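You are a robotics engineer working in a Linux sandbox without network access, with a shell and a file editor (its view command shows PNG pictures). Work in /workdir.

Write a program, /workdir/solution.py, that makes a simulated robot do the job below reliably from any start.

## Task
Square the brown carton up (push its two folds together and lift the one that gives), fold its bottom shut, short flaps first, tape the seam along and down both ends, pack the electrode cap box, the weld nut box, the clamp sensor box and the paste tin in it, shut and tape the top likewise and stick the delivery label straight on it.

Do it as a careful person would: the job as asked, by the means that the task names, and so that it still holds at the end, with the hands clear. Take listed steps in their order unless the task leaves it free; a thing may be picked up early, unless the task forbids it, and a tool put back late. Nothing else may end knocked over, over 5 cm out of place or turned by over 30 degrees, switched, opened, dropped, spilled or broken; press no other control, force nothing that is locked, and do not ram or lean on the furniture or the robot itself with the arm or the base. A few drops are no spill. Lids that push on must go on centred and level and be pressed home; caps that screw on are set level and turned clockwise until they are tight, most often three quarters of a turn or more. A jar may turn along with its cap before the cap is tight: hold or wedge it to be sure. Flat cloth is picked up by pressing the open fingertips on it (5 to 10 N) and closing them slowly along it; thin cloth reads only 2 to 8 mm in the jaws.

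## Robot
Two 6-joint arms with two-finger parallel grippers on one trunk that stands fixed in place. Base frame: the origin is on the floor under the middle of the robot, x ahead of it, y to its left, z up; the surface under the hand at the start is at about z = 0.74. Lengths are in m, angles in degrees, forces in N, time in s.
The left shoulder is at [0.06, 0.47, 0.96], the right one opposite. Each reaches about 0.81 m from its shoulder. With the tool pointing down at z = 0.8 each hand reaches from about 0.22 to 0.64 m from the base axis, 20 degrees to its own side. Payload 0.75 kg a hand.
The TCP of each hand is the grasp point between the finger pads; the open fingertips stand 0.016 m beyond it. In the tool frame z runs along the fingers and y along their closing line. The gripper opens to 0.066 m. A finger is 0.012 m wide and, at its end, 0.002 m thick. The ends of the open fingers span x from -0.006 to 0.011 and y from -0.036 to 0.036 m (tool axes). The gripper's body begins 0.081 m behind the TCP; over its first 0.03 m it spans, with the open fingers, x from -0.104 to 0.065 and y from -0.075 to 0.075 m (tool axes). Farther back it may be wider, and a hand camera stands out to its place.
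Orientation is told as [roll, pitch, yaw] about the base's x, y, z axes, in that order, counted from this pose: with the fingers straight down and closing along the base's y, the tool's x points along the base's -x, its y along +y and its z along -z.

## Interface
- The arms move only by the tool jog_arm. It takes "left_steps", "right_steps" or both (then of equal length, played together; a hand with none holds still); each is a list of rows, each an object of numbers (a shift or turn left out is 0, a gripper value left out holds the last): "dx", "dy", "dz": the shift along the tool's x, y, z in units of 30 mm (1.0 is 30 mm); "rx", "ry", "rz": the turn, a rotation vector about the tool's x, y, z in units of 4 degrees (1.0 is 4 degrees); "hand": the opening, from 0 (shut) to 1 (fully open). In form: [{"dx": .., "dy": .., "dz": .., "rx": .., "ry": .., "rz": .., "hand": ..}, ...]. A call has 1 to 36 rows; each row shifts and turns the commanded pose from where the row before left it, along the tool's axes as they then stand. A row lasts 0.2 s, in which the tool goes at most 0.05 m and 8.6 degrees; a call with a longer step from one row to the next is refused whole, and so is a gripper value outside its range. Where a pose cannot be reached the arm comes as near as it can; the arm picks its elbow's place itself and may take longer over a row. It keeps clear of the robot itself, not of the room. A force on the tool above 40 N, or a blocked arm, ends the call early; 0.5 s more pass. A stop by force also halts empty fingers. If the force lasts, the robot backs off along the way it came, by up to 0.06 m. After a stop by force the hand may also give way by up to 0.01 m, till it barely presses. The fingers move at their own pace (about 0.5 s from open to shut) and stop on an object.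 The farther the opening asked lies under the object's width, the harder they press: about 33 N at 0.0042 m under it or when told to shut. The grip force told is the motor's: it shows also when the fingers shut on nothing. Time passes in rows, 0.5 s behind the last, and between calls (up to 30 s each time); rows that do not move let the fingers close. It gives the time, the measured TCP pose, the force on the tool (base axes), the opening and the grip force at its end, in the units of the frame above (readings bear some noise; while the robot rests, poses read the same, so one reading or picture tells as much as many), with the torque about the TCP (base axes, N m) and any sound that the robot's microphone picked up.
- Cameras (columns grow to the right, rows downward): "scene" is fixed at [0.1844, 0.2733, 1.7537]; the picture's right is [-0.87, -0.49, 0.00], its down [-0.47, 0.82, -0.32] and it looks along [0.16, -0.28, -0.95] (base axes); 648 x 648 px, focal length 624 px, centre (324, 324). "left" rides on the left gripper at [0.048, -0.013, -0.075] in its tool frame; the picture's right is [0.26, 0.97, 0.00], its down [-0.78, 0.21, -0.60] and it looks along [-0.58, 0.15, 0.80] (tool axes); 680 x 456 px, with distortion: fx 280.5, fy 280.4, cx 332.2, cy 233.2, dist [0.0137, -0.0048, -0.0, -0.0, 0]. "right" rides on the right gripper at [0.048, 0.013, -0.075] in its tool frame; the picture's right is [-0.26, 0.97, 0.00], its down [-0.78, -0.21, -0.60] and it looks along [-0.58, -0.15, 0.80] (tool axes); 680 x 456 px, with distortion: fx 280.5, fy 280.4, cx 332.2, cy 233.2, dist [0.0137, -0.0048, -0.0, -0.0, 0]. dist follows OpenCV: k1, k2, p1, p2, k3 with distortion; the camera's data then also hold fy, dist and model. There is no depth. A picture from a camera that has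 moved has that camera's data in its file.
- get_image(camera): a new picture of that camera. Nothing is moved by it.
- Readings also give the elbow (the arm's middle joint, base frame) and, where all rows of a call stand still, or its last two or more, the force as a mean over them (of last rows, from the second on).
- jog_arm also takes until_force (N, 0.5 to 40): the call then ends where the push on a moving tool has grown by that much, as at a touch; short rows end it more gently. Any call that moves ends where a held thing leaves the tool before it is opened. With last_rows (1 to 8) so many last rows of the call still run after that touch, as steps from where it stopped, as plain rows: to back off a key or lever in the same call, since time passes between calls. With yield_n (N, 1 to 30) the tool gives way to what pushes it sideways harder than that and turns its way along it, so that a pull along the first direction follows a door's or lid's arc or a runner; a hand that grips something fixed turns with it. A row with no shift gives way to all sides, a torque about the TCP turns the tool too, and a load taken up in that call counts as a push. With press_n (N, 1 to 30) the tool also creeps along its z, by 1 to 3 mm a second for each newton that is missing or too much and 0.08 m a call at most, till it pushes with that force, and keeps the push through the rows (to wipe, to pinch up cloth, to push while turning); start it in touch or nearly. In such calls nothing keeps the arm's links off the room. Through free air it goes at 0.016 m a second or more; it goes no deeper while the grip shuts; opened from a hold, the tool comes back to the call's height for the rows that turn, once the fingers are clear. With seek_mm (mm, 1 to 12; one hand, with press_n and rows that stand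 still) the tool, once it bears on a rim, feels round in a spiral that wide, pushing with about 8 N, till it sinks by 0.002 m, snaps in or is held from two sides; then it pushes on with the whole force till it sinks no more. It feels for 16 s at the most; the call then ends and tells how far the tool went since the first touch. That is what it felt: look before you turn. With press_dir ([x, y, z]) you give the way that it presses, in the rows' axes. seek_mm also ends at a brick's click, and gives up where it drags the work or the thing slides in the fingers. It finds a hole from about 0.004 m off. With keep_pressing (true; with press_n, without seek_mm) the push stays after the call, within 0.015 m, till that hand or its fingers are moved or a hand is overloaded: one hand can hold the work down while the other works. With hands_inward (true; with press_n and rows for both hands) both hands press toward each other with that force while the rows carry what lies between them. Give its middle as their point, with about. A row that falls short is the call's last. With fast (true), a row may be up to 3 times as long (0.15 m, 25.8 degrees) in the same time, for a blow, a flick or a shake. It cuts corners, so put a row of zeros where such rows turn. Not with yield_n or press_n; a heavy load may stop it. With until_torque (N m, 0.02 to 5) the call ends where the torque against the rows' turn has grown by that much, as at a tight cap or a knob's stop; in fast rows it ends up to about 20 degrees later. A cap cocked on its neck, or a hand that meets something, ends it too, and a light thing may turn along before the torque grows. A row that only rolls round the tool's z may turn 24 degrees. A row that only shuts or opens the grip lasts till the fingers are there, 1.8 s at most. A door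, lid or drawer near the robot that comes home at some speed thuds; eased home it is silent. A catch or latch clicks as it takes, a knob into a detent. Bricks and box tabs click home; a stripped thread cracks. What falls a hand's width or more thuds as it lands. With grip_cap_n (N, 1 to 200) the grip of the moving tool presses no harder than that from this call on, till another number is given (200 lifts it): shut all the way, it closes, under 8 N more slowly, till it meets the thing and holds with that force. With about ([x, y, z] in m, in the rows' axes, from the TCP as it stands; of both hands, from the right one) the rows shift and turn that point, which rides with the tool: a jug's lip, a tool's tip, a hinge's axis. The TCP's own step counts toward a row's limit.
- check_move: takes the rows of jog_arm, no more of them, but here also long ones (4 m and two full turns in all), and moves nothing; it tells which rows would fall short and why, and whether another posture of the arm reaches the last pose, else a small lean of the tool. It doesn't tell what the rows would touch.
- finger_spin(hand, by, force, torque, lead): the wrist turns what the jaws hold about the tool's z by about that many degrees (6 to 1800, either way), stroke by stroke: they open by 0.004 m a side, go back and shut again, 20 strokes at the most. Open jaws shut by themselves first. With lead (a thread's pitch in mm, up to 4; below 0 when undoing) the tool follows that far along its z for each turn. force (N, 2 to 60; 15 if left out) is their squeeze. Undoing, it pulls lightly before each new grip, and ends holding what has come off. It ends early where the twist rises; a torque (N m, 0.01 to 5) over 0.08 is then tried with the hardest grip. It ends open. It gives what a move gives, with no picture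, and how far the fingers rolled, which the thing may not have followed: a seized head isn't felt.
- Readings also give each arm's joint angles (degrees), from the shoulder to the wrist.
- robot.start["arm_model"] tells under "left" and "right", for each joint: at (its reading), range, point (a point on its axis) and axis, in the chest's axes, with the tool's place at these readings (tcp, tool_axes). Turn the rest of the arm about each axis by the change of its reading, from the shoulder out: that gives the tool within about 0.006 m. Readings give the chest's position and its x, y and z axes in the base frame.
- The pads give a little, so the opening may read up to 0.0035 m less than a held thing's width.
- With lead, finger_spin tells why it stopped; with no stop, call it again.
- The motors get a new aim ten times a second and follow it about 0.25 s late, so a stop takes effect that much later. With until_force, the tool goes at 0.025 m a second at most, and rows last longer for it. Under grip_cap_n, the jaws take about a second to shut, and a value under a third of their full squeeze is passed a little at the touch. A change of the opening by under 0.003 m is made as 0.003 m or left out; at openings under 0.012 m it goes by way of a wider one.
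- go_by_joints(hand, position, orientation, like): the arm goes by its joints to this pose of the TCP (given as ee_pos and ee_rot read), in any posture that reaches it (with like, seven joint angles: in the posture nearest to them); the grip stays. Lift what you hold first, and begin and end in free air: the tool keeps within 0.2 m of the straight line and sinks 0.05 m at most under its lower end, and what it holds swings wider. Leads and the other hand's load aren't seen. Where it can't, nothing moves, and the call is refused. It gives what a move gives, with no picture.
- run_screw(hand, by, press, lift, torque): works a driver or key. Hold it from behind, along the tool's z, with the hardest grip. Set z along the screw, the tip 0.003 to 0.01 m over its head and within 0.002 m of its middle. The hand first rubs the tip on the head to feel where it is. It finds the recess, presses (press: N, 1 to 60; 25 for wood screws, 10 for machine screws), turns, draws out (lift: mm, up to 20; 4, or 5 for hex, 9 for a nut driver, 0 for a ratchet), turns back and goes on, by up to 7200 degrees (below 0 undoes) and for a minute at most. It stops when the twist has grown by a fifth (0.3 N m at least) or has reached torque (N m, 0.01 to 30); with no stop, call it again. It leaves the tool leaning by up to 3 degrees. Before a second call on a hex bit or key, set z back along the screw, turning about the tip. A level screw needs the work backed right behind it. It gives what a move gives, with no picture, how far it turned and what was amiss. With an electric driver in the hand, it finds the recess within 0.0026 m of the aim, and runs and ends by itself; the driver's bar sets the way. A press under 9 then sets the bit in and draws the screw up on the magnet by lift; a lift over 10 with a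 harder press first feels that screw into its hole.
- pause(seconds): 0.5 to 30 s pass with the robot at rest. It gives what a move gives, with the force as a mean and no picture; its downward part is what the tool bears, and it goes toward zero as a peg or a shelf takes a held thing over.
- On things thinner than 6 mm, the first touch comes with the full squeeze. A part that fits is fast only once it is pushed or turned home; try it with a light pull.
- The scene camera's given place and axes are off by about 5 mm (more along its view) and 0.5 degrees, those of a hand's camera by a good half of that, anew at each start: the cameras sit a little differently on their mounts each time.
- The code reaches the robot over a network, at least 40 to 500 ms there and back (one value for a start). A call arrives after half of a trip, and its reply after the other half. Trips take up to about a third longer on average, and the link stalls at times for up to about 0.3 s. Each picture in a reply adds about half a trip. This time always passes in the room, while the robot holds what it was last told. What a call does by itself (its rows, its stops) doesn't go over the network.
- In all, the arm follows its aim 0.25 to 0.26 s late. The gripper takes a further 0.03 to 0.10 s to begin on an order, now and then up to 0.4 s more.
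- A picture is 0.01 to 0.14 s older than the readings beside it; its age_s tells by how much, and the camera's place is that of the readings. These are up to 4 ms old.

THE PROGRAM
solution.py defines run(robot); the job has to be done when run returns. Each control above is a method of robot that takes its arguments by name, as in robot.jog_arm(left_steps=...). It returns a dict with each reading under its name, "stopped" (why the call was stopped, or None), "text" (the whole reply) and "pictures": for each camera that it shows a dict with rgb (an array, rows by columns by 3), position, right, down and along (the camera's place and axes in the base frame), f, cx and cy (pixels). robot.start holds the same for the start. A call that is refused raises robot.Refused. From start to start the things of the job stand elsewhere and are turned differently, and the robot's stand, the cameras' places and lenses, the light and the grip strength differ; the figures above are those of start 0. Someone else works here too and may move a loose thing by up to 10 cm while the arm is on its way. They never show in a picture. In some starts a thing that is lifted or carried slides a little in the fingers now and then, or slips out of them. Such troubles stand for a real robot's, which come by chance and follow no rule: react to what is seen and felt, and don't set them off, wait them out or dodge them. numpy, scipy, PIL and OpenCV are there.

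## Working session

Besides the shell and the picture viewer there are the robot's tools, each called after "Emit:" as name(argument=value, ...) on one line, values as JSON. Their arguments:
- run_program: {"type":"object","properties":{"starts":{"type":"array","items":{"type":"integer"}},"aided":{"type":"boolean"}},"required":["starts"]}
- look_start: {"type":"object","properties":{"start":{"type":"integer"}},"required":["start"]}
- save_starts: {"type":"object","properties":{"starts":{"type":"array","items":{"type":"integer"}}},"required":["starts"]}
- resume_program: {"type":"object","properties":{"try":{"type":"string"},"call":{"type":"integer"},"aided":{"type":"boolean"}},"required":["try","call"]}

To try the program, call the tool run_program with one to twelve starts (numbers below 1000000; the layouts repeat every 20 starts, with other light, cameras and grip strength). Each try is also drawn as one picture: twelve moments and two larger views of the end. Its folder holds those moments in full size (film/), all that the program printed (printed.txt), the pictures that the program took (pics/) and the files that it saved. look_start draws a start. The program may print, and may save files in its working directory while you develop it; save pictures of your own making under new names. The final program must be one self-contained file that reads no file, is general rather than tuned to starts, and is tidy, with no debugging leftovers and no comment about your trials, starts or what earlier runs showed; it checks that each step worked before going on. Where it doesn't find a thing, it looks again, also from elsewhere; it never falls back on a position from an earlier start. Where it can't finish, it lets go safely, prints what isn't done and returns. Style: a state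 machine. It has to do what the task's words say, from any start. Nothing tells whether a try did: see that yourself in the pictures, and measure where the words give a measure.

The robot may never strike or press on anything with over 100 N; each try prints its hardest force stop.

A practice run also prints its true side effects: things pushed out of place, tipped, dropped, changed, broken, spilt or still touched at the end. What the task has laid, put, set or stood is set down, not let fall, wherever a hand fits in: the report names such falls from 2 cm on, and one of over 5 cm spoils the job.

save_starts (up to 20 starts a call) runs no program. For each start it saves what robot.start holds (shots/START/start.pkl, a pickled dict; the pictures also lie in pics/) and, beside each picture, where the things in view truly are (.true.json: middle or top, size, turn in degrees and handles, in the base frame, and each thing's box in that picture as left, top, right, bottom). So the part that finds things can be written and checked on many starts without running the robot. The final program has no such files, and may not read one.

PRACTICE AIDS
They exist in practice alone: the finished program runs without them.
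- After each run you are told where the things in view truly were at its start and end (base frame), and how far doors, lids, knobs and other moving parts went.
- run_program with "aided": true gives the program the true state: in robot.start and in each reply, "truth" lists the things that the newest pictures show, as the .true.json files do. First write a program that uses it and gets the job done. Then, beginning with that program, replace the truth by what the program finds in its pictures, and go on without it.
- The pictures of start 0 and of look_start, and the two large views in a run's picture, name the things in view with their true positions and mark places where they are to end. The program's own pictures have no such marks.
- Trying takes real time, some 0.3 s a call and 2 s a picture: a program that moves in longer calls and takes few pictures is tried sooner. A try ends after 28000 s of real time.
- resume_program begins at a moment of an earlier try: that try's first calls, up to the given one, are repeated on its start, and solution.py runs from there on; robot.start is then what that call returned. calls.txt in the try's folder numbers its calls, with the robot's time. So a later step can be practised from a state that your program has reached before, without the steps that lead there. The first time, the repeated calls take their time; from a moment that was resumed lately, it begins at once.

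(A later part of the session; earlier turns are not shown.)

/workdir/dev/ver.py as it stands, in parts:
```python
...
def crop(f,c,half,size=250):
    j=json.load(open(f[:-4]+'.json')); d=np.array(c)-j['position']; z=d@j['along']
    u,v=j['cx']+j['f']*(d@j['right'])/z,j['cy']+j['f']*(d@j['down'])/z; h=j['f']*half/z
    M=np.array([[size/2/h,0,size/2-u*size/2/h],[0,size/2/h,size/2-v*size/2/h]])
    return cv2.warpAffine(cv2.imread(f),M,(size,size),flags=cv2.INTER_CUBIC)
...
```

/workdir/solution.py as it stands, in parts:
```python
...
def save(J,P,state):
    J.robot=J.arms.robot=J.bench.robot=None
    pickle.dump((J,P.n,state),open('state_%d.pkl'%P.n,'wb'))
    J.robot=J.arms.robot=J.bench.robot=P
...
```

Emit:
run_program(starts=[126,123])

```text
start 126: the program ran to its end; ended at 592 s after 226 calls; force stops 0; side effects: spares back bottom is still touched; spares front bottom is still touched; picture: runs/135_start126/film.png
truly, at the start (base frame, m): brown carton middle [0.359, -0.142, 0.742], turned -101.0 degrees; electrode cap box middle [0.257, 0.066, 0.754], turned -17.0 degrees; brown carton inside top [0.316, -0.134, 0.828], turned -101.0 degrees; weld nut box middle [0.326, 0.215, 0.759], turned 121.0 degrees; clamp sensor box middle [0.407, 0.067, 0.757], turned 77.0 degrees; paste tin middle [0.394, 0.308, 0.758], turned 78.0 degrees; delivery label middle [0.512, 0.096, 0.815], turned -108.0 degrees; brown carton left wall middle [0.366, -0.108, 0.749], turned to 2.0 degrees (shut 90.0, open 0.0); brown carton left bottom flap middle [0.278, -0.09, 0.749], turned to 0.0 degrees (shut 90.0, open 0.0); label feeder middle [0.537, 0.088, 0.777], turned -108.0 degrees; brown carton front bottom flap middle [0.267, -0.124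, 0.742], turned to 0.0 degrees (shut 90.0, open 0.0); brown carton left top flap middle [0.454, -0.125, 0.749], turned to 0.0 degrees (shut 90.0, open 0.0); brown carton front top flap middle [0.451, -0.16, 0.742], turned to 0.0 degrees (shut 90.0, open 0.0); brown carton back wall middle [0.327, -0.309, 0.752], turned to 178.0 degrees (shut 90.0, open 0.0); brown carton back bottom flap middle [0.235, -0.291, 0.752], turned to 0.0 degrees (shut 90.0, open 0.0); brown carton back top flap middle [0.419, -0.327, 0.752], turned to 0.0 degrees (shut 90.0, open 0.0)
truly, at the end (base frame, m): brown carton middle [0.269, -0.211, 0.876], turned -77.0 degrees; electrode cap box middle [0.438, 0.202, 0.754], turned 30.0 degrees; brown carton inside top [0.353, -0.192, 0.921], turned -77.0 degrees; weld nut box middle [0.326, 0.215, 0.759], turned 121.0 degrees; clamp sensor box middle [0.239, 0.281, 0.757], turned -93.0 degrees; paste tin middle [0.394, 0.308, 0.758], turned 78.0 degrees; delivery label middle [0.512, 0.096, 0.815], turned -108.0 degrees; brown carton left bottom flap middle [0.335, -0.119, 0.923], turned to 90.0 degrees (shut 90.0, open 0.0); brown carton left wall middle [0.327, -0.076, 0.876], turned to 87.9 degrees (shut 90.0, open 0.0); brown carton front bottom flap middle [0.311, -0.202, 0.927], turned to 90.3 degrees (shut 90.0, open 0.0); brown carton back bottom flap middle [0.397, -0.188, 0.927], turned to 90.3 degrees (shut 90.0, open 0.0); brown carton left top flap middle [0.327, -0.076, 0.786], turned to 0.0 degrees (shut 90.0, open 0.0); brown carton back wall middle [0.439, -0.179, 0.876], turned to 92.1 degrees (shut 90.0, open 0.0); brown carton right bottom flap middle [0.373, -0.271, 0.923], turned to 90.0 degrees (shut 90.0, open 0.0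); brown carton right wall middle [0.381, -0.314, 0.876], turned to 87.9 degrees (shut 90.0, open 0.0); brown carton front top flap middle [0.267, -0.212, 0.783], turned to -2.4 degrees (shut 90.0, open 0.0)
truly, parts that move: brown carton left wall turns from 90 (shut) to 0 (open) degrees: 2 at the start, 2 to 133.5 on the way, 87.9 at the end; brown carton left bottom flap turns from 90 (shut) to 0 (open) degrees: 0 at the start, 0 to 95 on the way, 90 at the end; brown carton front bottom flap turns from 90 (shut) to 0 (open) degrees: 0 at the start, 0 to 90.3 on the way, 90.3 at the end; brown carton left top flap turns from 90 (shut) to 0 (open) degrees: 0 at the start, 0 to 0 on the way, 0 at the end; brown carton front top flap turns from 90 (shut) to 0 (open) degrees: 0 at the start, -2.4 to 0.9 on the way, -2.4 at the end; brown carton back wall turns from 90 (shut) to 0 (open) degrees: 178 at the start, 46.5 to 178 on the way, 92.1 at the end; brown carton back bottom flap turns from 90 (shut) to 0 (open) degrees: 0 at the start, -1.2 to 90.3 on the way, 90.3 at the end; brown carton back top flap turns from 90 (shut) to 0 (open) degrees: 0 at the start, 0 to 1.5 on the way, 1.3 at the end

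start 123: the program ran to its end; ended at 436 s after 179 calls; force stops 0; side effects: spares back bottom is still touched; spares front bottom is still touched; picture: runs/135_start123/film.png
truly, at the start (base frame, m): electrode cap box middle [0.341, 0.07, 0.754], turned -29.0 degrees; brown carton inside top [0.454, -0.139, 0.828], turned -102.0 degrees; weld nut box middle [0.461, 0.052, 0.759], turned 93.0 degrees; clamp sensor box middle [0.491, 0.183, 0.757], turned -98.0 degrees; paste tin middle [0.407, 0.206, 0.758], turned 131.0 degrees; delivery label middle [0.65, 0.079, 0.815], turned -78.0 degrees; brown carton left bottom flap middle [0.418, -0.095, 0.749], turned to 0.0 degrees (shut 90.0, open 0.0); brown carton front bottom flap middle [0.406, -0.129, 0.742], turned to 0.0 degrees (shut 90.0, open 0.0); brown carton back bottom flap middle [0.37, -0.295, 0.752], turned to 0.0 degrees (shut 90.0, open 0.0); brown carton left wall middle [0.506, -0.115, 0.749], turned to 2.0 degrees (shut 90.0, open 0.0); brown carton back wall middle [0.462, -0.315, 0.752], turned to 178.0 degrees (shut 90.0, open 0.0); brown carton left top flap middle [0.593, -0.134, 0.749], turned to 0.0 degrees (shut 90.0, open 0.0); brown carton front top flap middle [0.59, -0.169, 0.742], turned to 0.0 degrees (shut 90.0, open 0.0); brown carton back top flap middle [0.554, -0.335, 0.752], turned to 0.0 degrees (shut 90.0, open 0.0); label feeder middle [0.676, 0.085, 0.777], turned -78.0 degrees
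truly, at the end (base frame, m): brown carton middle [0.269, -0.22, 0.876], turned -75.0 degrees; electrode cap box middle [0.316, 0.16, 0.754], turned -120.0 degrees; brown carton inside top [0.353, -0.198, 0.921], turned -75.0 degrees; weld nut box middle [0.314, 0.279, 0.759], turned 0.0 degrees; clamp sensor box middle [0.491, 0.183, 0.757], turned -98.0 degrees; paste tin middle [0.407, 0.206, 0.758], turned 131.0 degrees; delivery label middle [0.65, 0.079, 0.815], turned -78.0 degrees; brown carton left bottom flap middle [0.333, -0.124, 0.923], turned to 90.0 degrees (shut 90.0, open 0.0); brown carton left wall middle [0.323, -0.082, 0.876], turned to 88.3 degrees (shut 90.0, open 0.0); brown carton front bottom flap middle [0.311, -0.209, 0.927], turned to 90.3 degrees (shut 90.0, open 0.0); brown carton back bottom flap middle [0.397, -0.191, 0.927], turned to 90.3 degrees (shut 90.0, open 0.0); brown carton back wall middle [0.438, -0.18, 0.876], turned to 91.7 degrees (shut 90.0, open 0.0); brown carton right bottom flap middle [0.375, -0.276, 0.923], turned to 90.0 degrees (shut 90.0, open 0.0); brown carton right wall middle [0.385, -0.318, 0.876], turned to 88.3 degrees (shut 90.0, open 0.0); brown carton front top flap middle [0.269, -0.22, 0.783], turned to -0.2 degrees (shut 90.0, open 0.0); brown carton right top flap middle [0.385, -0.318, 0.787], turned to -0.0 degrees (shut 90.0, open 0.0)
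truly, parts that move: brown carton left bottom flap turns from 90 (shut) to 0 (open) degrees: 0 at the start, 0 to 95 on the way, 90 at the end; brown carton front bottom flap turns from 90 (shut) to 0 (open) degrees: 0 at the start, 0 to 90.3 on the way, 90.3 at the end; brown carton back bottom flap turns from 90 (shut) to 0 (open) degrees: 0 at the start, -1.4 to 90.3 on the way, 90.3 at the end; brown carton left wall turns from 90 (shut) to 0 (open) degrees: 2 at the start, 2 to 134.5 on the way, 88.3 at the end; brown carton back wall turns from 90 (shut) to 0 (open) degrees: 178 at the start, 45.5 to 178 on the way, 91.7 at the end; brown carton left top flap turns from 90 (shut) to 0 (open) degrees: 0 at the start, 0 to 0 on the way, 0 at the end; brown carton front top flap turns from 90 (shut) to 0 (open) degrees: 0 at the start, -0.2 to 1.1 on the way, -0.2 at the end; brown carton back top flap turns from 90 (shut) to 0 (open) degrees: 0 at the start, 0 to 1.6 on the way, 1.4 at the end
```

```bash
cd /workdir; cat runs/135_start126/printed.txt | cut -c1-200 | head -30; echo; cat runs/135_start123/printed.txt | cut -c1-200 | head -20; echo; head -60 runs/135_start126/log.txt | cut -c1-160
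```

```text
#0 t0 cpu0 pic0 == survey
   #34 t93 flat_carton ok (344,-223,-11.2) sp2 [0,0,0,0]
   #34 t93 gun ok (296,-527,-7.7) on its side [None, None, None]
   #34 t93 label ok (514,97,-17.6) 
   #34 t93 item ok elect (259,67,163.5) h28 
   #34 t93 item ok weld  (327,215,121.0) h38 
   #34 t93 item ok clamp (408,68,77.1) h34 
   #34 t93 item ok paste (396,307,0.0) h37 
#34 t93 cpu15 pic15 == clear
   #37 t129 gun ok (297,-521,-10.4) on its side [None, None, None]
   #37 enter r 0.4 (P[50,0,5][0,0,180],15)
   #40 t133 gun ok (296,-521,-10.9) on its side [None, None, None]
   #43 enter r 1.0 (P[50,0,5][0,0,180],0)
   #47 enter l 0.6 P[0,4,11][15,25,180]
   #52 t167 item ok clamp (408,67,77.1) h34 
   #55 enter l 1.0 P[240,280,757][180,0,90]
#66 t202 cpu67 pic21 == clear
#66 t202 cpu68 pic21 == square
   #66 enter l 0.9 (P[360,-190,740][180,0,175],-15,-0.03,33) r 1.0 (P[360,-190,740][180,0,175],0,-0.01)
   #71 t215 flat_carton ok (343,-226,-11.2) sp2 [0,0,0,0]
#76 t228 cpu69 pic24 == clear
#76 t228 cpu72 pic24 == square
   #76 enter l 0.2 (P[379,-190,740][180,0,175],-15,-0.03,33) r 1.0 (P[379,-190,740][180,0,175],0,-0.01)
   #81 t235 flat_carton ok (365,-222,-10.3) sp2 [0,0,0,0]
   FAILED #90 the fold does not give ['square']
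square: the fold does not give
#90 t257 cpu73 pic27 == recover
#94 t266 cpu73 pic27 == clear
#94 t266 cpu76 pic27 == square
   #94 enter l 0.4 (P[380,-190,740][180,0,175],-15,-0.03,33) r 1.0 (P[380,-190,740][180,0,175],0,-0.01)
   #99 t273 flat_carton ok (368,-218,-11.0) sp2 [0,0,0,0]
   FAILED #108 the fold does not give ['square']
square: the fold does not give
#108 t296 cpu77 pic30 == recover
#112 t304 cpu77 pic30 == clear
   #112 enter l 0.7 P[0,0,10][0,0,180]
   #115 t312 item NO elect (259,67,163.5) h28 
   #118 t316 item ok elect (312,138,171.0) h28 
   #118 enter l 0.4 P[20,0,10][0,-25,180]
   #121 t322 item ok elect (312,139,170.9) h28 
   #124 enter l 0.8 P[440,200,754][180,0,30]
#136 t355 cpu82 pic36 == clear
#136 t355 cpu86 pic36 == square
   #136 enter l 0.4 (P[380,-190,740][180,0,175],55,-0.045,40) r 1.0 (P[380,-190,740][180,0,175],0,-0.01)
   #141 t365 flat_carton ok (371,-215,-11.2) sp2 [0,0,0,0]
   #158 t407 carton ok (387,-211,-8.4) sp13 [0,0,0,0]
#158 t407 cpu88 pic42 == square
   #158 enter l 0.1 (P[350,-190,740][180,0,175],30,-0.03,33) r 1.0 (P[350,-190,740][180,0,175],0,-0.01)
   #163 t419 carton ok (386,-209,-8.3) sp13 [0,0,0,0]
#175 t475 cpu90 pic45 == stand
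   #180 t482 carton ok (358,-181,-5.3) sp92 [0,0,0,0]
   #180 enter l 0.9 (70,0) r 1.0 (90,0)
   #187 t497 carton ok (352,-179,-5.4) sp91 [0,0,0,0]
#189 t513 cpu92 pic51 == fold_short
   #196 t523 carton ok (366,-197,14.8) sp88 [1,4,3,-1]
   #196 enter l 0.9 5 r 1.0 0
   #201 t534 carton ok (364,-190,14.2) sp89 [-1,0,4,3]
   STOP #203 t548 stopped in row 9 (left hand): the held thing left the tool; the commanded pose is now the measured one F [0,2,-1] [-3,0,0]
   NOTE #203 t548 stopped in row 9 (left hand): the held thing left the tool; the commanded pose is now the measured one
   #209 t556 carton ok (350,-186,15.2) sp88 [75,88,0,92]
```

```bash
cd /workdir; cat src/*.py > solution.py; cp solution.py old/clean_136.py; python -m py_compile solution.py && (python -m pyflakes solution.py 2>/dev/null | head -5); grep -n "DIMLY\|SPRUNG\|HALF_FOLDED" solution.py | cut -c1-120; for d in runs/132_* runs/134_* runs/135_*; do echo "$(basename $d) $(date -r $d/solution.py +%T) $(date -r $d/printed.txt +%T) $(tail -1 $d/calls.txt | cut -d' ' -f2)"; done | sort -k1,1.3 -k3
```

```text
1502:SPRUNG, HALF_FOLDED = (53, 89, 53, 89), (45, 89, 12, 89)
1659:            self.doubts = self.doubts[:3] + [self.carton.changed(flaps=flaps) for flaps in (SPRUNG, HALF_FOLDED)]
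1909:DIMLY = 0.4
2048:            self.look_round("carton", partial(bench.find_carton, least=DIMLY), bench.carton.middle.p, "left", "righ
2403:        if not bench.find_carton(views, DIMLY) or bench.carton.flaps.min() < 75:
2435:        bench.expect(carton.changed(flaps=SPRUNG), carton.changed(flaps=[90] * 4))
132_start103 04:03:59 04:23:45 719.4
132_start110 04:05:15 04:27:06 796.9
132_start84 04:03:57 04:35:10 1279.1
132_start100 04:04:30 04:36:05 1298.5
132_start89 04:05:15 04:36:15 1198.6
132_start116 04:04:33 04:36:24 1356.2
132_start92 04:04:33 04:36:59 1233.0
132_start94 04:05:12 04:37:11 1418.3
132_start97 04:05:17 04:38:00 1475.0
132_start99 04:03:59 04:38:06 1497.3
132_start98 04:04:33 04:38:53 1423.3
132_start87 04:03:59 04:38:57 1341.7
134_start123 04:52:39 05:07:01 375.6
134_start126 04:51:41 05:40:36 1210.7
134_start135 04:51:43 05:42:06 1224.2
134_start110 04:51:41 05:44:30 1260.4
134_start130 04:51:41 05:44:44 1292.8
134_start103 04:53:45 05:45:03 1359.4
134_start122 04:53:48 05:45:20 1295.1
134_start128 04:53:44 05:45:26 1332.9
134_start131 04:52:41 05:46:53 1369.5
134_start125 04:52:42 05:47:43 1473.0
134_start133 04:52:44 05:50:20 1485.0
134_start121 04:53:41 05:51:14 1397.4
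135_start123 05:58:53 05:58:53 436.3
135_start126 05:58:52 05:58:53 591.3
```

Emit:
run_program(starts=[141,142,143,146,144,147,149,152,157,158])

```text
start 141: the program ran to its end; ended at 1323 s after 513 calls; force stops 0; side effects: none; picture: runs/136_start141/film.png
truly, at the start (base frame, m): brown carton middle [0.394, -0.162, 0.742], turned -103.0 degrees; electrode cap box middle [0.349, 0.219, 0.754], turned 108.0 degrees; brown carton inside top [0.351, -0.151, 0.828], turned -103.0 degrees; weld nut box middle [0.273, 0.075, 0.759], turned -127.0 degrees; clamp sensor box middle [0.444, 0.103, 0.757], turned 52.0 degrees; paste tin middle [0.52, 0.202, 0.758], turned 0.0 degrees; delivery label middle [0.577, 0.028, 0.815], turned -56.0 degrees; brown carton left wall middle [0.402, -0.127, 0.749], turned to 2.0 degrees (shut 90.0, open 0.0); brown carton back wall middle [0.354, -0.327, 0.752], turned to 178.0 degrees (shut 90.0, open 0.0); brown carton front bottom flap middle [0.303, -0.14, 0.742], turned to 0.0 degrees (shut 90.0, open 0.0); brown carton left bottom flap middle [0.315, -0.107, 0.749], turned to 0.0 degrees (shut 90.0, open 0.0); brown carton back bottom flap middle [0.263, -0.305, 0.752], turned to 0.0 degrees (shut 90.0, open 0.0); brown carton front top flap middle [0.485, -0.183, 0.742], turned to 0.0 degrees (shut 90.0, open 0.0); brown carton left top flap middle [0.49, -0.148, 0.749], turned to 0.0 degrees (shut 90.0, open 0.0); brown carton back top flap middle [0.446, -0.349, 0.752], turned to 0.0 degrees (shut 90.0, open 0.0); leaflet middle [0.653, -0.287, 0.873], turned -100.0 degrees
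truly, at the end (base frame, m): brown carton middle [0.458, -0.178, 0.792], turned -77.0 degrees; delivery label middle [0.327, -0.188, 0.845], turned -167.0 degrees; red tape gun middle [0.45, -0.61, 0.769], turned -3.0 degrees
truly, parts that move: brown carton left wall turns from 90 (shut) to 0 (open) degrees: 2 at the start, 2 to 135 on the way, 88.3 at the end; brown carton back wall turns from 90 (shut) to 0 (open) degrees: 178 at the start, 45 to 178 on the way, 91.7 at the end; brown carton front bottom flap turns from 90 (shut) to 0 (open) degrees: 0 at the start, 0 to 90.3 on the way, 90 at the end; brown carton left bottom flap turns from 90 (shut) to 0 (open) degrees: 0 at the start, 0 to 94.7 on the way, 89.7 at the end; brown carton back bottom flap turns from 90 (shut) to 0 (open) degrees: 0 at the start, -1.1 to 90.3 on the way, 90 at the end; brown carton front top flap turns from 90 (shut) to 0 (open) degrees: 0 at the start, -2.1 to 90.3 on the way, 90 at the end; brown carton left top flap turns from 90 (shut) to 0 (open) degrees: 0 at the start, 0 to 95.1 on the way, 89.7 at the end; brown carton back top flap turns from 90 (shut) to 0 (open) degrees: 0 at the start, -1.5 to 90.3 on the way, 90 at the end
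square: the fold does not give
done

start 142: the program ran to its end; ended at 1244 s after 530 calls; force stops 0; side effects: none; picture: runs/136_start142/film.png
truly, at the start (base frame, m): brown carton middle [0.331, -0.177, 0.742], turned -93.0 degrees; electrode cap box middle [0.298, 0.134, 0.754], turned -10.0 degrees; brown carton inside top [0.287, -0.175, 0.828], turned -93.0 degrees; weld nut box middle [0.321, -0.009, 0.759], turned 0.0 degrees; clamp sensor box middle [0.426, 0.026, 0.757], turned -85.0 degrees; paste tin middle [0.398, 0.235, 0.758], turned -150.0 degrees; delivery label middle [0.599, 0.028, 0.815], turned -77.0 degrees; brown carton left wall middle [0.333, -0.142, 0.749], turned to 2.0 degrees (shut 90.0, open 0.0); brown carton left top flap middle [0.423, -0.147, 0.749], turned to 0.0 degrees (shut 90.0, open 0.0); brown carton front top flap middle [0.425, -0.183, 0.742], turned to 0.0 degrees (shut 90.0, open 0.0); brown carton left bottom flap middle [0.244, -0.137, 0.749], turned to 0.0 degrees (shut 90.0, open 0.0); brown carton front bottom flap middle [0.238, -0.172, 0.742], turned to 0.0 degrees (shut 90.0, open 0.0); brown carton back wall middle [0.322, -0.347, 0.752], turned to 178.0 degrees (shut 90.0, open 0.0); brown carton back top flap middle [0.416, -0.352, 0.752], turned to 0.0 degrees (shut 90.0, open 0.0); brown carton back bottom flap middle [0.228, -0.342, 0.752], turned to 0.0 degrees (shut 90.0, open 0.0); label feeder middle [0.624, 0.034, 0.777], turned -77.0 degrees
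truly, at the end (base frame, m): brown carton middle [0.471, -0.155, 0.792], turned -74.0 degrees; delivery label middle [0.35, -0.192, 0.845], turned -164.0 degrees
truly, parts that move: brown carton left wall turns from 90 (shut) to 0 (open) degrees: 2 at the start, 2 to 134.2 on the way, 88.3 at the end; brown carton left top flap turns from 90 (shut) to 0 (open) degrees: 0 at the start, 0 to 95.6 on the way, 89.8 at the end; brown carton front top flap turns from 90 (shut) to 0 (open) degrees: 0 at the start, -4.5 to 90.3 on the way, 90 at the end; brown carton left bottom flap turns from 90 (shut) to 0 (open) degrees: 0 at the start, 0 to 95.3 on the way, 89.7 at the end; brown carton front bottom flap turns from 90 (shut) to 0 (open) degrees: 0 at the start, 0 to 90.3 on the way, 90 at the end; brown carton back wall turns from 90 (shut) to 0 (open) degrees: 178 at the start, 45.7 to 178 on the way, 91.7 at the end; brown carton back top flap turns from 90 (shut) to 0 (open) degrees: 0 at the start, -0.8 to 90.3 on the way, 90.1 at the end; brown carton back bottom flap turns from 90 (shut) to 0 (open) degrees: 0 at the start, 0 to 90.3 on the way, 90 at the end
done

start 143: the program ran to its end; ended at 1946 s after 748 calls; force stops 0; side effects: spares gun is still touched; picture: runs/136_start143/film.png
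truly, at the start (base frame, m): brown carton middle [0.498, -0.149, 0.742], turned -102.0 degrees; electrode cap box middle [0.341, 0.07, 0.754], turned -29.0 degrees; brown carton inside top [0.454, -0.139, 0.828], turned -102.0 degrees; weld nut box middle [0.461, 0.052, 0.759], turned 93.0 degrees; clamp sensor box middle [0.491, 0.183, 0.757], turned -98.0 degrees; paste tin middle [0.407, 0.206, 0.758], turned 131.0 degrees; delivery label middle [0.65, 0.079, 0.815], turned -78.0 degrees; brown carton left bottom flap middle [0.418, -0.095, 0.749], turned to 0.0 degrees (shut 90.0, open 0.0); brown carton front bottom flap middle [0.406, -0.129, 0.742], turned to 0.0 degrees (shut 90.0, open 0.0); brown carton back bottom flap middle [0.37, -0.295, 0.752], turned to 0.0 degrees (shut 90.0, open 0.0); brown carton left wall middle [0.506, -0.115, 0.749], turned to 2.0 degrees (shut 90.0, open 0.0); brown carton back wall middle [0.462, -0.315, 0.752], turned to 178.0 degrees (shut 90.0, open 0.0); brown carton left top flap middle [0.593, -0.134, 0.749], turned to 0.0 degrees (shut 90.0, open 0.0); brown carton front top flap middle [0.59, -0.169, 0.742], turned to 0.0 degrees (shut 90.0, open 0.0); label feeder middle [0.676, 0.085, 0.777], turned -78.0 degrees; brown carton back top flap middle [0.554, -0.335, 0.752], turned to 0.0 degrees (shut 90.0, open 0.0)
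truly, at the end (base frame, m): brown carton middle [0.458, -0.163, 0.792], turned -74.0 degrees; delivery label middle [0.336, -0.2, 0.845], turned -164.0 degrees; red tape gun middle [0.234, -0.558, 0.776], turned 103.0 degrees
truly, parts that move: brown carton left bottom flap turns from 90 (shut) to 0 (open) degrees: 0 at the start, 0 to 95.1 on the way, 89.7 at the end; brown carton front bottom flap turns from 90 (shut) to 0 (open) degrees: 0 at the start, 0 to 90.3 on the way, 90 at the end; brown carton back bottom flap turns from 90 (shut) to 0 (open) degrees: 0 at the start, -0.9 to 90.3 on the way, 90 at the end; brown carton left wall turns from 90 (shut) to 0 (open) degrees: 2 at the start, 2 to 134.2 on the way, 88.4 at the end; brown carton back wall turns from 90 (shut) to 0 (open) degrees: 178 at the start, 45.8 to 178 on the way, 91.6 at the end; brown carton left top flap turns from 90 (shut) to 0 (open) degrees: 0 at the start, 0 to 95.6 on the way, 89.8 at the end; brown carton front top flap turns from 90 (shut) to 0 (open) degrees: 0 at the start, -2.1 to 90.3 on the way, 90 at the end; brown carton back top flap turns from 90 (shut) to 0 (open) degrees: 0 at the start, -0.5 to 90.3 on the way, 90.1 at the end
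square: the fold does not give
return_gun: stopped in row 5 (right hand): the held thing left the tool; the commanded pose is now the measured one
tidy: the right hand cannot get at its work
tidy: the right hand cannot get at its work
tidy: the right hand cannot get at its work
tidy: the right hand cannot get at its work
tidy: the right hand cannot get at its work
tidy: the tape gun is not to be seen
tidy: the tape gun is not to be seen
done

start 146: the program ran to its end; ended at 1369 s after 593 calls; force stops 0; side effects: none; picture: runs/136_start146/film.png
truly, at the start (base frame, m): brown carton middle [0.359, -0.142, 0.742], turned -101.0 degrees; electrode cap box middle [0.257, 0.066, 0.754], turned -17.0 degrees; brown carton inside top [0.316, -0.133, 0.828], turned -101.0 degrees; weld nut box middle [0.326, 0.215, 0.759], turned 121.0 degrees; clamp sensor box middle [0.407, 0.067, 0.757], turned 77.0 degrees; paste tin middle [0.394, 0.308, 0.758], turned 78.0 degrees; delivery label middle [0.512, 0.096, 0.815], turned -108.0 degrees; brown carton left wall middle [0.366, -0.107, 0.749], turned to 2.0 degrees (shut 90.0, open 0.0); brown carton left bottom flap middle [0.278, -0.09, 0.749], turned to 0.0 degrees (shut 90.0, open 0.0); brown carton front bottom flap middle [0.267, -0.124, 0.742], turned to 0.0 degrees (shut 90.0, open 0.0); brown carton left top flap middle [0.454, -0.125, 0.749], turned to 0.0 degrees (shut 90.0, open 0.0); brown carton front top flap middle [0.452, -0.16, 0.742], turned to 0.0 degrees (shut 90.0, open 0.0); brown carton back wall middle [0.327, -0.309, 0.752], turned to 178.0 degrees (shut 90.0, open 0.0); brown carton back bottom flap middle [0.235, -0.291, 0.752], turned to 0.0 degrees (shut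 90.0, open 0.0); brown carton back top flap middle [0.419, -0.327, 0.752], turned to 0.0 degrees (shut 90.0, open 0.0); label feeder middle [0.537, 0.088, 0.777], turned -108.0 degrees
truly, at the end (base frame, m): brown carton middle [0.464, -0.17, 0.792], turned -74.0 degrees; delivery label middle [0.34, -0.21, 0.845], turned -165.0 degrees; red tape gun middle [0.382, -0.51, 0.769], turned 9.0 degrees
truly, parts that move: brown carton left wall turns from 90 (shut) to 0 (open) degrees: 2 at the start, 2 to 133.5 on the way, 88.4 at the end; brown carton left bottom flap turns from 90 (shut) to 0 (open) degrees: 0 at the start, 0 to 94.8 on the way, 89.7 at the end; brown carton front bottom flap turns from 90 (shut) to 0 (open) degrees: 0 at the start, 0 to 90.3 on the way, 90 at the end; brown carton left top flap turns from 90 (shut) to 0 (open) degrees: 0 at the start, 0 to 94.5 on the way, 89.9 at the end; brown carton front top flap turns from 90 (shut) to 0 (open) degrees: 0 at the start, -0.9 to 90.3 on the way, 90 at the end; brown carton back wall turns from 90 (shut) to 0 (open) degrees: 178 at the start, 46.5 to 178 on the way, 91.6 at the end; brown carton back bottom flap turns from 90 (shut) to 0 (open) degrees: 0 at the start, -0.1 to 90.3 on the way, 90 at the end; brown carton back top flap turns from 90 (shut) to 0 (open) degrees: 0 at the start, -3.8 to 90.3 on the way, 90.2 at the end
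pack: the right hand has missed the weld nut box
pack: the right hand cannot get at its work
done

start 144: the program ran to its end; ended at 1188 s after 480 calls; force stops 0; side effects: weld nut box was let fall 2 cm into its place; picture: runs/136_start144/film.png
truly, at the start (base frame, m): brown carton middle [0.385, -0.115, 0.742], turned -90.0 degrees; electrode cap box middle [0.474, 0.271, 0.754], turned -18.0 degrees; brown carton inside top [0.34, -0.115, 0.828], turned -90.0 degrees; weld nut box middle [0.335, 0.27, 0.759], turned -117.0 degrees; clamp sensor box middle [0.438, 0.105, 0.757], turned -178.0 degrees; paste tin middle [0.569, -0.02, 0.758], turned -154.0 degrees; delivery label middle [0.55, 0.125, 0.815], turned -90.0 degrees; brown carton left bottom flap middle [0.295, -0.08, 0.749], turned to 0.0 degrees (shut 90.0, open 0.0); brown carton left wall middle [0.385, -0.08, 0.749], turned to 2.0 degrees (shut 90.0, open 0.0); brown carton front bottom flap middle [0.291, -0.115, 0.742], turned to 0.0 degrees (shut 90.0, open 0.0); brown carton left top flap middle [0.475, -0.08, 0.749], turned to 0.0 degrees (shut 90.0, open 0.0); brown carton front top flap middle [0.479, -0.115, 0.742], turned to 0.0 degrees (shut 90.0, open 0.0); brown carton back bottom flap middle [0.291, -0.285, 0.752], turned to 0.0 degrees (shut 90.0, open 0.0); brown carton back wall middle [0.385, -0.285, 0.752], turned to 178.0 degrees (shut 90.0, open 0.0); brown carton back top flap middle [0.479, -0.285, 0.752], turned to 0.0 degrees (shut 90.0, open 0.0); label feeder middle [0.576, 0.125, 0.777], turned -90.0 degrees
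truly, at the end (base frame, m): brown carton middle [0.465, -0.15, 0.792], turned -74.0 degrees; delivery label middle [0.342, -0.188, 0.845], turned -164.0 degrees; red tape gun middle [0.426, -0.517, 0.769], turned 10.0 degrees
truly, parts that move: brown carton left bottom flap turns from 90 (shut) to 0 (open) degrees: 0 at the start, 0 to 95.1 on the way, 89.7 at the end; brown carton left wall turns from 90 (shut) to 0 (open) degrees: 2 at the start, 2 to 134.4 on the way, 88.4 at the end; brown carton front bottom flap turns from 90 (shut) to 0 (open) degrees: 0 at the start, 0 to 90.3 on the way, 90 at the end; brown carton left top flap turns from 90 (shut) to 0 (open) degrees: 0 at the start, 0 to 95.6 on the way, 89.8 at the end; brown carton front top flap turns from 90 (shut) to 0 (open) degrees: 0 at the start, -2.7 to 90.3 on the way, 90 at the end; brown carton back bottom flap turns from 90 (shut) to 0 (open) degrees: 0 at the start, 0 to 90.3 on the way, 90 at the end; brown carton back wall turns from 90 (shut) to 0 (open) degrees: 178 at the start, 45.6 to 178 on the way, 91.6 at the end; brown carton back top flap turns from 90 (shut) to 0 (open) degrees: 0 at the start, 0 to 90.3 on the way, 90.1 at the end
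done

start 147: the program ran to its end; ended at 1605 s after 644 calls; force stops 0; side effects: none; picture: runs/136_start147/film.png
truly, at the start (base frame, m): brown carton middle [0.335, -0.165, 0.742], turned -90.0 degrees; electrode cap box middle [0.25, 0.025, 0.754], turned -2.0 degrees; brown carton inside top [0.29, -0.165, 0.828], turned -90.0 degrees; weld nut box middle [0.396, 0.162, 0.759], turned -178.0 degrees; clamp sensor box middle [0.402, 0.024, 0.757], turned 55.0 degrees; paste tin middle [0.276, 0.214, 0.758], turned 58.0 degrees; delivery label middle [0.5, 0.075, 0.815], turned -90.0 degrees; brown carton left wall middle [0.335, -0.13, 0.749], turned to 2.0 degrees (shut 90.0, open 0.0); brown carton left top flap middle [0.425, -0.13, 0.749], turned to 0.0 degrees (shut 90.0, open 0.0); brown carton front top flap middle [0.429, -0.165, 0.742], turned to 0.0 degrees (shut 90.0, open 0.0); brown carton back wall middle [0.335, -0.335, 0.752], turned to 178.0 degrees (shut 90.0, open 0.0); brown carton left bottom flap middle [0.245, -0.13, 0.749], turned to 0.0 degrees (shut 90.0, open 0.0); brown carton front bottom flap middle [0.241, -0.165, 0.742], turned to 0.0 degrees (shut 90.0, open 0.0); brown carton back top flap middle [0.429, -0.335, 0.752], turned to 0.0 degrees (shut 90.0, open 0.0); label feeder middle [0.526, 0.075, 0.777], turned -90.0 degrees; brown carton back bottom flap middle [0.241, -0.335, 0.752], turned to 0.0 degrees (shut 90.0, open 0.0)
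truly, at the end (base frame, m): brown carton middle [0.487, -0.201, 0.792], turned -73.0 degrees; delivery label middle [0.362, -0.241, 0.845], turned -163.0 degrees; red tape gun middle [0.377, -0.568, 0.769], turned 10.0 degrees
truly, parts that move: brown carton left wall turns from 90 (shut) to 0 (open) degrees: 2 at the start, 2 to 134.1 on the way, 89 at the end; brown carton left top flap turns from 90 (shut) to 0 (open) degrees: 0 at the start, 0 to 95.1 on the way, 89.8 at the end; brown carton front top flap turns from 90 (shut) to 0 (open) degrees: 0 at the start, -2.4 to 90.3 on the way, 90.1 at the end; brown carton back wall turns from 90 (shut) to 0 (open) degrees: 178 at the start, 45.9 to 178 on the way, 91 at the end; brown carton left bottom flap turns from 90 (shut) to 0 (open) degrees: 0 at the start, 0 to 95.3 on the way, 89.7 at the end; brown carton front bottom flap turns from 90 (shut) to 0 (open) degrees: 0 at the start, 0 to 90.3 on the way, 90 at the end; brown carton back top flap turns from 90 (shut) to 0 (open) degrees: 0 at the start, -0.9 to 90.3 on the way, 90.1 at the end; brown carton back bottom flap turns from 90 (shut) to 0 (open) degrees: 0 at the start, 0 to 90.3 on the way, 90 at the end
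hold_shut: there is no tape on the left end
pack: the right hand has missed the electrode cap box
pack: the right hand cannot get at its work
done

start 149: the program ran to its end; ended at 1536 s after 576 calls; force stops 0; side effects: none; picture: runs/136_start149/film.png
truly, at the start (base frame, m): brown carton middle [0.385, -0.203, 0.742], turned -92.0 degrees; electrode cap box middle [0.274, 0.037, 0.754], turned -26.0 degrees; brown carton inside top [0.341, -0.202, 0.828], turned -92.0 degrees; weld nut box middle [0.239, 0.182, 0.759], turned -127.0 degrees; clamp sensor box middle [0.401, 0.079, 0.757], turned -89.0 degrees; paste tin middle [0.406, 0.241, 0.758], turned 11.0 degrees; delivery label middle [0.552, 0.03, 0.815], turned -75.0 degrees; brown carton left wall middle [0.387, -0.168, 0.749], turned to 2.0 degrees (shut 90.0, open 0.0); brown carton left top flap middle [0.476, -0.171, 0.749], turned to 0.0 degrees (shut 90.0, open 0.0); brown carton front top flap middle [0.479, -0.206, 0.742], turned to 0.0 degrees (shut 90.0, open 0.0); brown carton left bottom flap middle [0.297, -0.165, 0.749], turned to 0.0 degrees (shut 90.0, open 0.0); brown carton front bottom flap middle [0.292, -0.2, 0.742], turned to 0.0 degrees (shut 90.0, open 0.0); brown carton back wall middle [0.38, -0.373, 0.752], turned to 178.0 degrees (shut 90.0, open 0.0); brown carton back top flap middle [0.474, -0.376, 0.752], turned to 0.0 degrees (shut 90.0, open 0.0); brown carton back bottom flap middle [0.286, -0.37, 0.752], turned to 0.0 degrees (shut 90.0, open 0.0); leaflet middle [0.677, -0.287, 0.873], turned -95.0 degrees
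truly, at the end (base frame, m): brown carton middle [0.47, -0.141, 0.792], turned -73.0 degrees; delivery label middle [0.341, -0.158, 0.845], turned -163.0 degrees; red tape gun middle [0.443, -0.603, 0.769], turned -7.0 degrees
truly, parts that move: brown carton left wall turns from 90 (shut) to 0 (open) degrees: 2 at the start, 2 to 133.7 on the way, 89.4 at the end; brown carton left top flap turns from 90 (shut) to 0 (open) degrees: 0 at the start, 0 to 93.1 on the way, 89.7 at the end; brown carton front top flap turns from 90 (shut) to 0 (open) degrees: 0 at the start, -2.9 to 90.3 on the way, 90 at the end; brown carton left bottom flap turns from 90 (shut) to 0 (open) degrees: 0 at the start, 0 to 95.3 on the way, 89.7 at the end; brown carton front bottom flap turns from 90 (shut) to 0 (open) degrees: 0 at the start, 0 to 90.3 on the way, 90 at the end; brown carton back wall turns from 90 (shut) to 0 (open) degrees: 178 at the start, 46.3 to 178 on the way, 90.6 at the end; brown carton back top flap turns from 90 (shut) to 0 (open) degrees: 0 at the start, -1.1 to 90.3 on the way, 90 at the end; brown carton back bottom flap turns from 90 (shut) to 0 (open) degrees: 0 at the start, -0.3 to 90.3 on the way, 90 at the end
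tape: stopped in row 10 (right hand): the held thing left the tool; the commanded pose is now the measured one
done

start 152: the program ran to its end; ended at 1651 s after 652 calls; force stops 2, the hardest at 40 N; side effects: none; picture: runs/136_start152/film.png
truly, at the start (base frame, m): brown carton middle [0.402, -0.218, 0.742], turned -92.0 degrees; electrode cap box middle [0.409, -0.033, 0.754], turned -128.0 degrees; brown carton inside top [0.357, -0.217, 0.828], turned -92.0 degrees; weld nut box middle [0.495, 0.184, 0.759], turned -4.0 degrees; clamp sensor box middle [0.275, 0.072, 0.757], turned -5.0 degrees; paste tin middle [0.325, 0.145, 0.758], turned -176.0 degrees; delivery label middle [0.519, 0.019, 0.815], turned -100.0 degrees; brown carton left wall middle [0.403, -0.183, 0.749], turned to 2.0 degrees (shut 90.0, open 0.0); brown carton front top flap middle [0.496, -0.221, 0.742], turned to 0.0 degrees (shut 90.0, open 0.0); brown carton left top flap middle [0.493, -0.186, 0.749], turned to 0.0 degrees (shut 90.0, open 0.0); brown carton back wall middle [0.397, -0.388, 0.752], turned to 178.0 degrees (shut 90.0, open 0.0); brown carton back top flap middle [0.491, -0.391, 0.752], turned to 0.0 degrees (shut 90.0, open 0.0); brown carton front bottom flap middle [0.308, -0.216, 0.742], turned to 0.0 degrees (shut 90.0, open 0.0); brown carton left bottom flap middle [0.313, -0.181, 0.749], turned to 0.0 degrees (shut 90.0, open 0.0); brown carton back bottom flap middle [0.304, -0.386, 0.752], turned to 0.0 degrees (shut 90.0, open 0.0); leaflet middle [0.711, -0.312, 0.873], turned -97.0 degrees
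truly, at the end (base frame, m): brown carton middle [0.489, -0.191, 0.792], turned -77.0 degrees; delivery label middle [0.52, 0.018, 0.815], turned -99.0 degrees
truly, parts that move: brown carton left wall turns from 90 (shut) to 0 (open) degrees: 2 at the start, 2 to 133.1 on the way, 88.6 at the end; brown carton front top flap turns from 90 (shut) to 0 (open) degrees: 0 at the start, -2.5 to 90.3 on the way, 90.3 at the end; brown carton left top flap turns from 90 (shut) to 0 (open) degrees: 0 at the start, 0 to 94.7 on the way, 90 at the end; brown carton back wall turns from 90 (shut) to 0 (open) degrees: 178 at the start, 46.9 to 178 on the way, 91.4 at the end; brown carton back top flap turns from 90 (shut) to 0 (open) degrees: 0 at the start, -0.1 to 90.3 on the way, 90.3 at the end; brown carton front bottom flap turns from 90 (shut) to 0 (open) degrees: 0 at the start, 0 to 90.3 on the way, 90 at the end; brown carton left bottom flap turns from 90 (shut) to 0 (open) degrees: 0 at the start, 0 to 95 on the way, 89.7 at the end; brown carton back bottom flap turns from 90 (shut) to 0 (open) degrees: 0 at the start, 0 to 90.3 on the way, 90 at the end
hold_shut: there is no tape on the left end
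hold_shut: there is no tape on the left end
hold_shut: stopped in row 18 (left hand): the force on the tool passed its limit at 40 N (the readings are from after the stop); the commanded pose is now the measured one
tape: the tape gun cannot reach round the carton
hold_shut: there is no tape on the left end
hold_shut: stopped in row 18 (left hand): the force on the tool passed its limit at 40 N (the readings are from after the stop); the commanded pose is now the measured one
tape: the tape gun cannot reach round the carton
hold_shut: there is no tape on the left end
not done: shut and tape the top, stick the label on straight

start 157: the program ran to its end; ended at 1301 s after 536 calls; force stops 0; side effects: none; picture: runs/136_start157/film.png
truly, at the start (base frame, m): brown carton middle [0.294, -0.068, 0.742], turned -82.0 degrees; electrode cap box middle [0.258, 0.098, 0.754], turned 6.0 degrees; brown carton inside top [0.25, -0.074, 0.828], turned -82.0 degrees; weld nut box middle [0.287, 0.274, 0.759], turned 175.0 degrees; clamp sensor box middle [0.422, 0.157, 0.757], turned -178.0 degrees; paste tin middle [0.39, 0.275, 0.758], turned 35.0 degrees; delivery label middle [0.555, 0.176, 0.815], turned -110.0 degrees; brown carton left wall middle [0.289, -0.033, 0.749], turned to 2.0 degrees (shut 90.0, open 0.0); brown carton left bottom flap middle [0.2, -0.046, 0.749], turned to 0.0 degrees (shut 90.0, open 0.0); brown carton front bottom flap middle [0.201, -0.082, 0.742], turned to 0.0 degrees (shut 90.0, open 0.0); brown carton left top flap middle [0.378, -0.02, 0.749], turned to 0.0 degrees (shut 90.0, open 0.0); brown carton front top flap middle [0.387, -0.054, 0.742], turned to 0.0 degrees (shut 90.0, open 0.0); brown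 carton back wall middle [0.318, -0.236, 0.752], turned to 178.0 degrees (shut 90.0, open 0.0); brown carton back bottom flap middle [0.226, -0.25, 0.752], turned to 0.0 degrees (shut 90.0, open 0.0); brown carton back top flap middle [0.411, -0.222, 0.752], turned to 0.0 degrees (shut 90.0, open 0.0); label feeder middle [0.579, 0.167, 0.777], turned -110.0 degrees
truly, at the end (base frame, m): brown carton middle [0.468, -0.176, 0.792], turned -75.0 degrees; delivery label middle [0.346, -0.212, 0.845], turned -165.0 degrees; red tape gun middle [0.371, -0.435, 0.769], turned 20.0 degrees
truly, parts that move: brown carton left wall turns from 90 (shut) to 0 (open) degrees: 2 at the start, 2 to 134.1 on the way, 88.4 at the end; brown carton left bottom flap turns from 90 (shut) to 0 (open) degrees: 0 at the start, 0 to 95.3 on the way, 89.7 at the end; brown carton front bottom flap turns from 90 (shut) to 0 (open) degrees: 0 at the start, 0 to 90.3 on the way, 90 at the end; brown carton left top flap turns from 90 (shut) to 0 (open) degrees: 0 at the start, 0 to 94.8 on the way, 89.8 at the end; brown carton front top flap turns from 90 (shut) to 0 (open) degrees: 0 at the start, -3.4 to 90.3 on the way, 90 at the end; brown carton back wall turns from 90 (shut) to 0 (open) degrees: 178 at the start, 45.9 to 178 on the way, 91.6 at the end; brown carton back bottom flap turns from 90 (shut) to 0 (open) degrees: 0 at the start, -0.1 to 90.3 on the way, 90 at the end; brown carton back top flap turns from 90 (shut) to 0 (open) degrees: 0 at the start, -0.8 to 90.3 on the way, 90.1 at the end
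square: the fold does not give
square: the fold does not give
done

start 158: the program ran to its end; ended at 1302 s after 496 calls; force stops 0; side effects: none; picture: runs/136_start158/film.png
truly, at the start (base frame, m): brown carton middle [0.352, -0.162, 0.742], turned -76.0 degrees; electrode cap box middle [0.294, 0.062, 0.754], turned 75.0 degrees; brown carton inside top [0.308, -0.173, 0.828], turned -76.0 degrees; weld nut box middle [0.509, 0.236, 0.759], turned 89.0 degrees; clamp sensor box middle [0.399, 0.203, 0.757], turned -66.0 degrees; paste tin middle [0.295, 0.308, 0.758], turned 145.0 degrees; delivery label middle [0.513, 0.118, 0.815], turned -96.0 degrees; label feeder middle [0.539, 0.115, 0.777], turned -96.0 degrees; brown carton left wall middle [0.343, -0.128, 0.749], turned to 2.0 degrees (shut 90.0, open 0.0); brown carton left bottom flap middle [0.256, -0.151, 0.749], turned to 0.0 degrees (shut 90.0, open 0.0); brown carton front bottom flap middle [0.261, -0.186, 0.742], turned to 0.0 degrees (shut 90.0, open 0.0); brown carton left top flap middle [0.43, -0.106, 0.749], turned to 0.0 degrees (shut 90.0, open 0.0); brown carton front top flap middle [0.442, -0.139, 0.742], turned to 0.0 degrees (shut 90.0, open 0.0); brown carton back wall middle [0.394, -0.327, 0.752], turned to 178.0 degrees (shut 90.0, open 0.0); brown carton back bottom flap middle [0.303, -0.35, 0.752], turned to 0.0 degrees (shut 90.0, open 0.0); brown carton back top flap middle [0.485, -0.303, 0.752], turned to 0.0 degrees (shut 90.0, open 0.0)
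truly, at the end (base frame, m): brown carton middle [0.473, -0.153, 0.792], turned -74.0 degrees; delivery label middle [0.351, -0.187, 0.845], turned -164.0 degrees; red tape gun middle [0.427, -0.513, 0.769], turned 6.0 degrees
truly, parts that move: brown carton left wall turns from 90 (shut) to 0 (open) degrees: 2 at the start, 2 to 133 on the way, 88.4 at the end; brown carton left bottom flap turns from 90 (shut) to 0 (open) degrees: 0 at the start, 0 to 94.8 on the way, 89.7 at the end; brown carton front bottom flap turns from 90 (shut) to 0 (open) degrees: 0 at the start, 0 to 90.3 on the way, 90 at the end; brown carton left top flap turns from 90 (shut) to 0 (open) degrees: 0 at the start, 0 to 95.1 on the way, 89.8 at the end; brown carton front top flap turns from 90 (shut) to 0 (open) degrees: 0 at the start, -2.6 to 90.3 on the way, 90 at the end; brown carton back wall turns from 90 (shut) to 0 (open) degrees: 178 at the start, 47 to 178 on the way, 91.6 at the end; brown carton back bottom flap turns from 90 (shut) to 0 (open) degrees: 0 at the start, -1.4 to 90.3 on the way, 90 at the end; brown carton back top flap turns from 90 (shut) to 0 (open) degrees: 0 at the start, -1.1 to 90.3 on the way, 90.1 at the end
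done
```

```bash
cd /workdir; cmp solution.py runs/136_start141/solution.py && echo same; timeout 60 python dev/ver.py runs/136_start{141,142,144,146,147,149,157,158,143,152}; cp v/a.png v/b.png; python - <<'EOF'
from PIL import Image
import numpy as np
ims=[Image.open(f'/workdir/runs/136_start{s}/film.png').convert('RGB').crop((120,600,520,1000)) for s in (141,142,144,146,147,149,157,158,143,152)]
o=Image.new('RGB',(2000,800))
for i,im in enumerate(ims): o.paste(im,(400*(i%5),400*(i//5)))
o.save('/workdir/v/c.png')
EOF
```

```text
same
```

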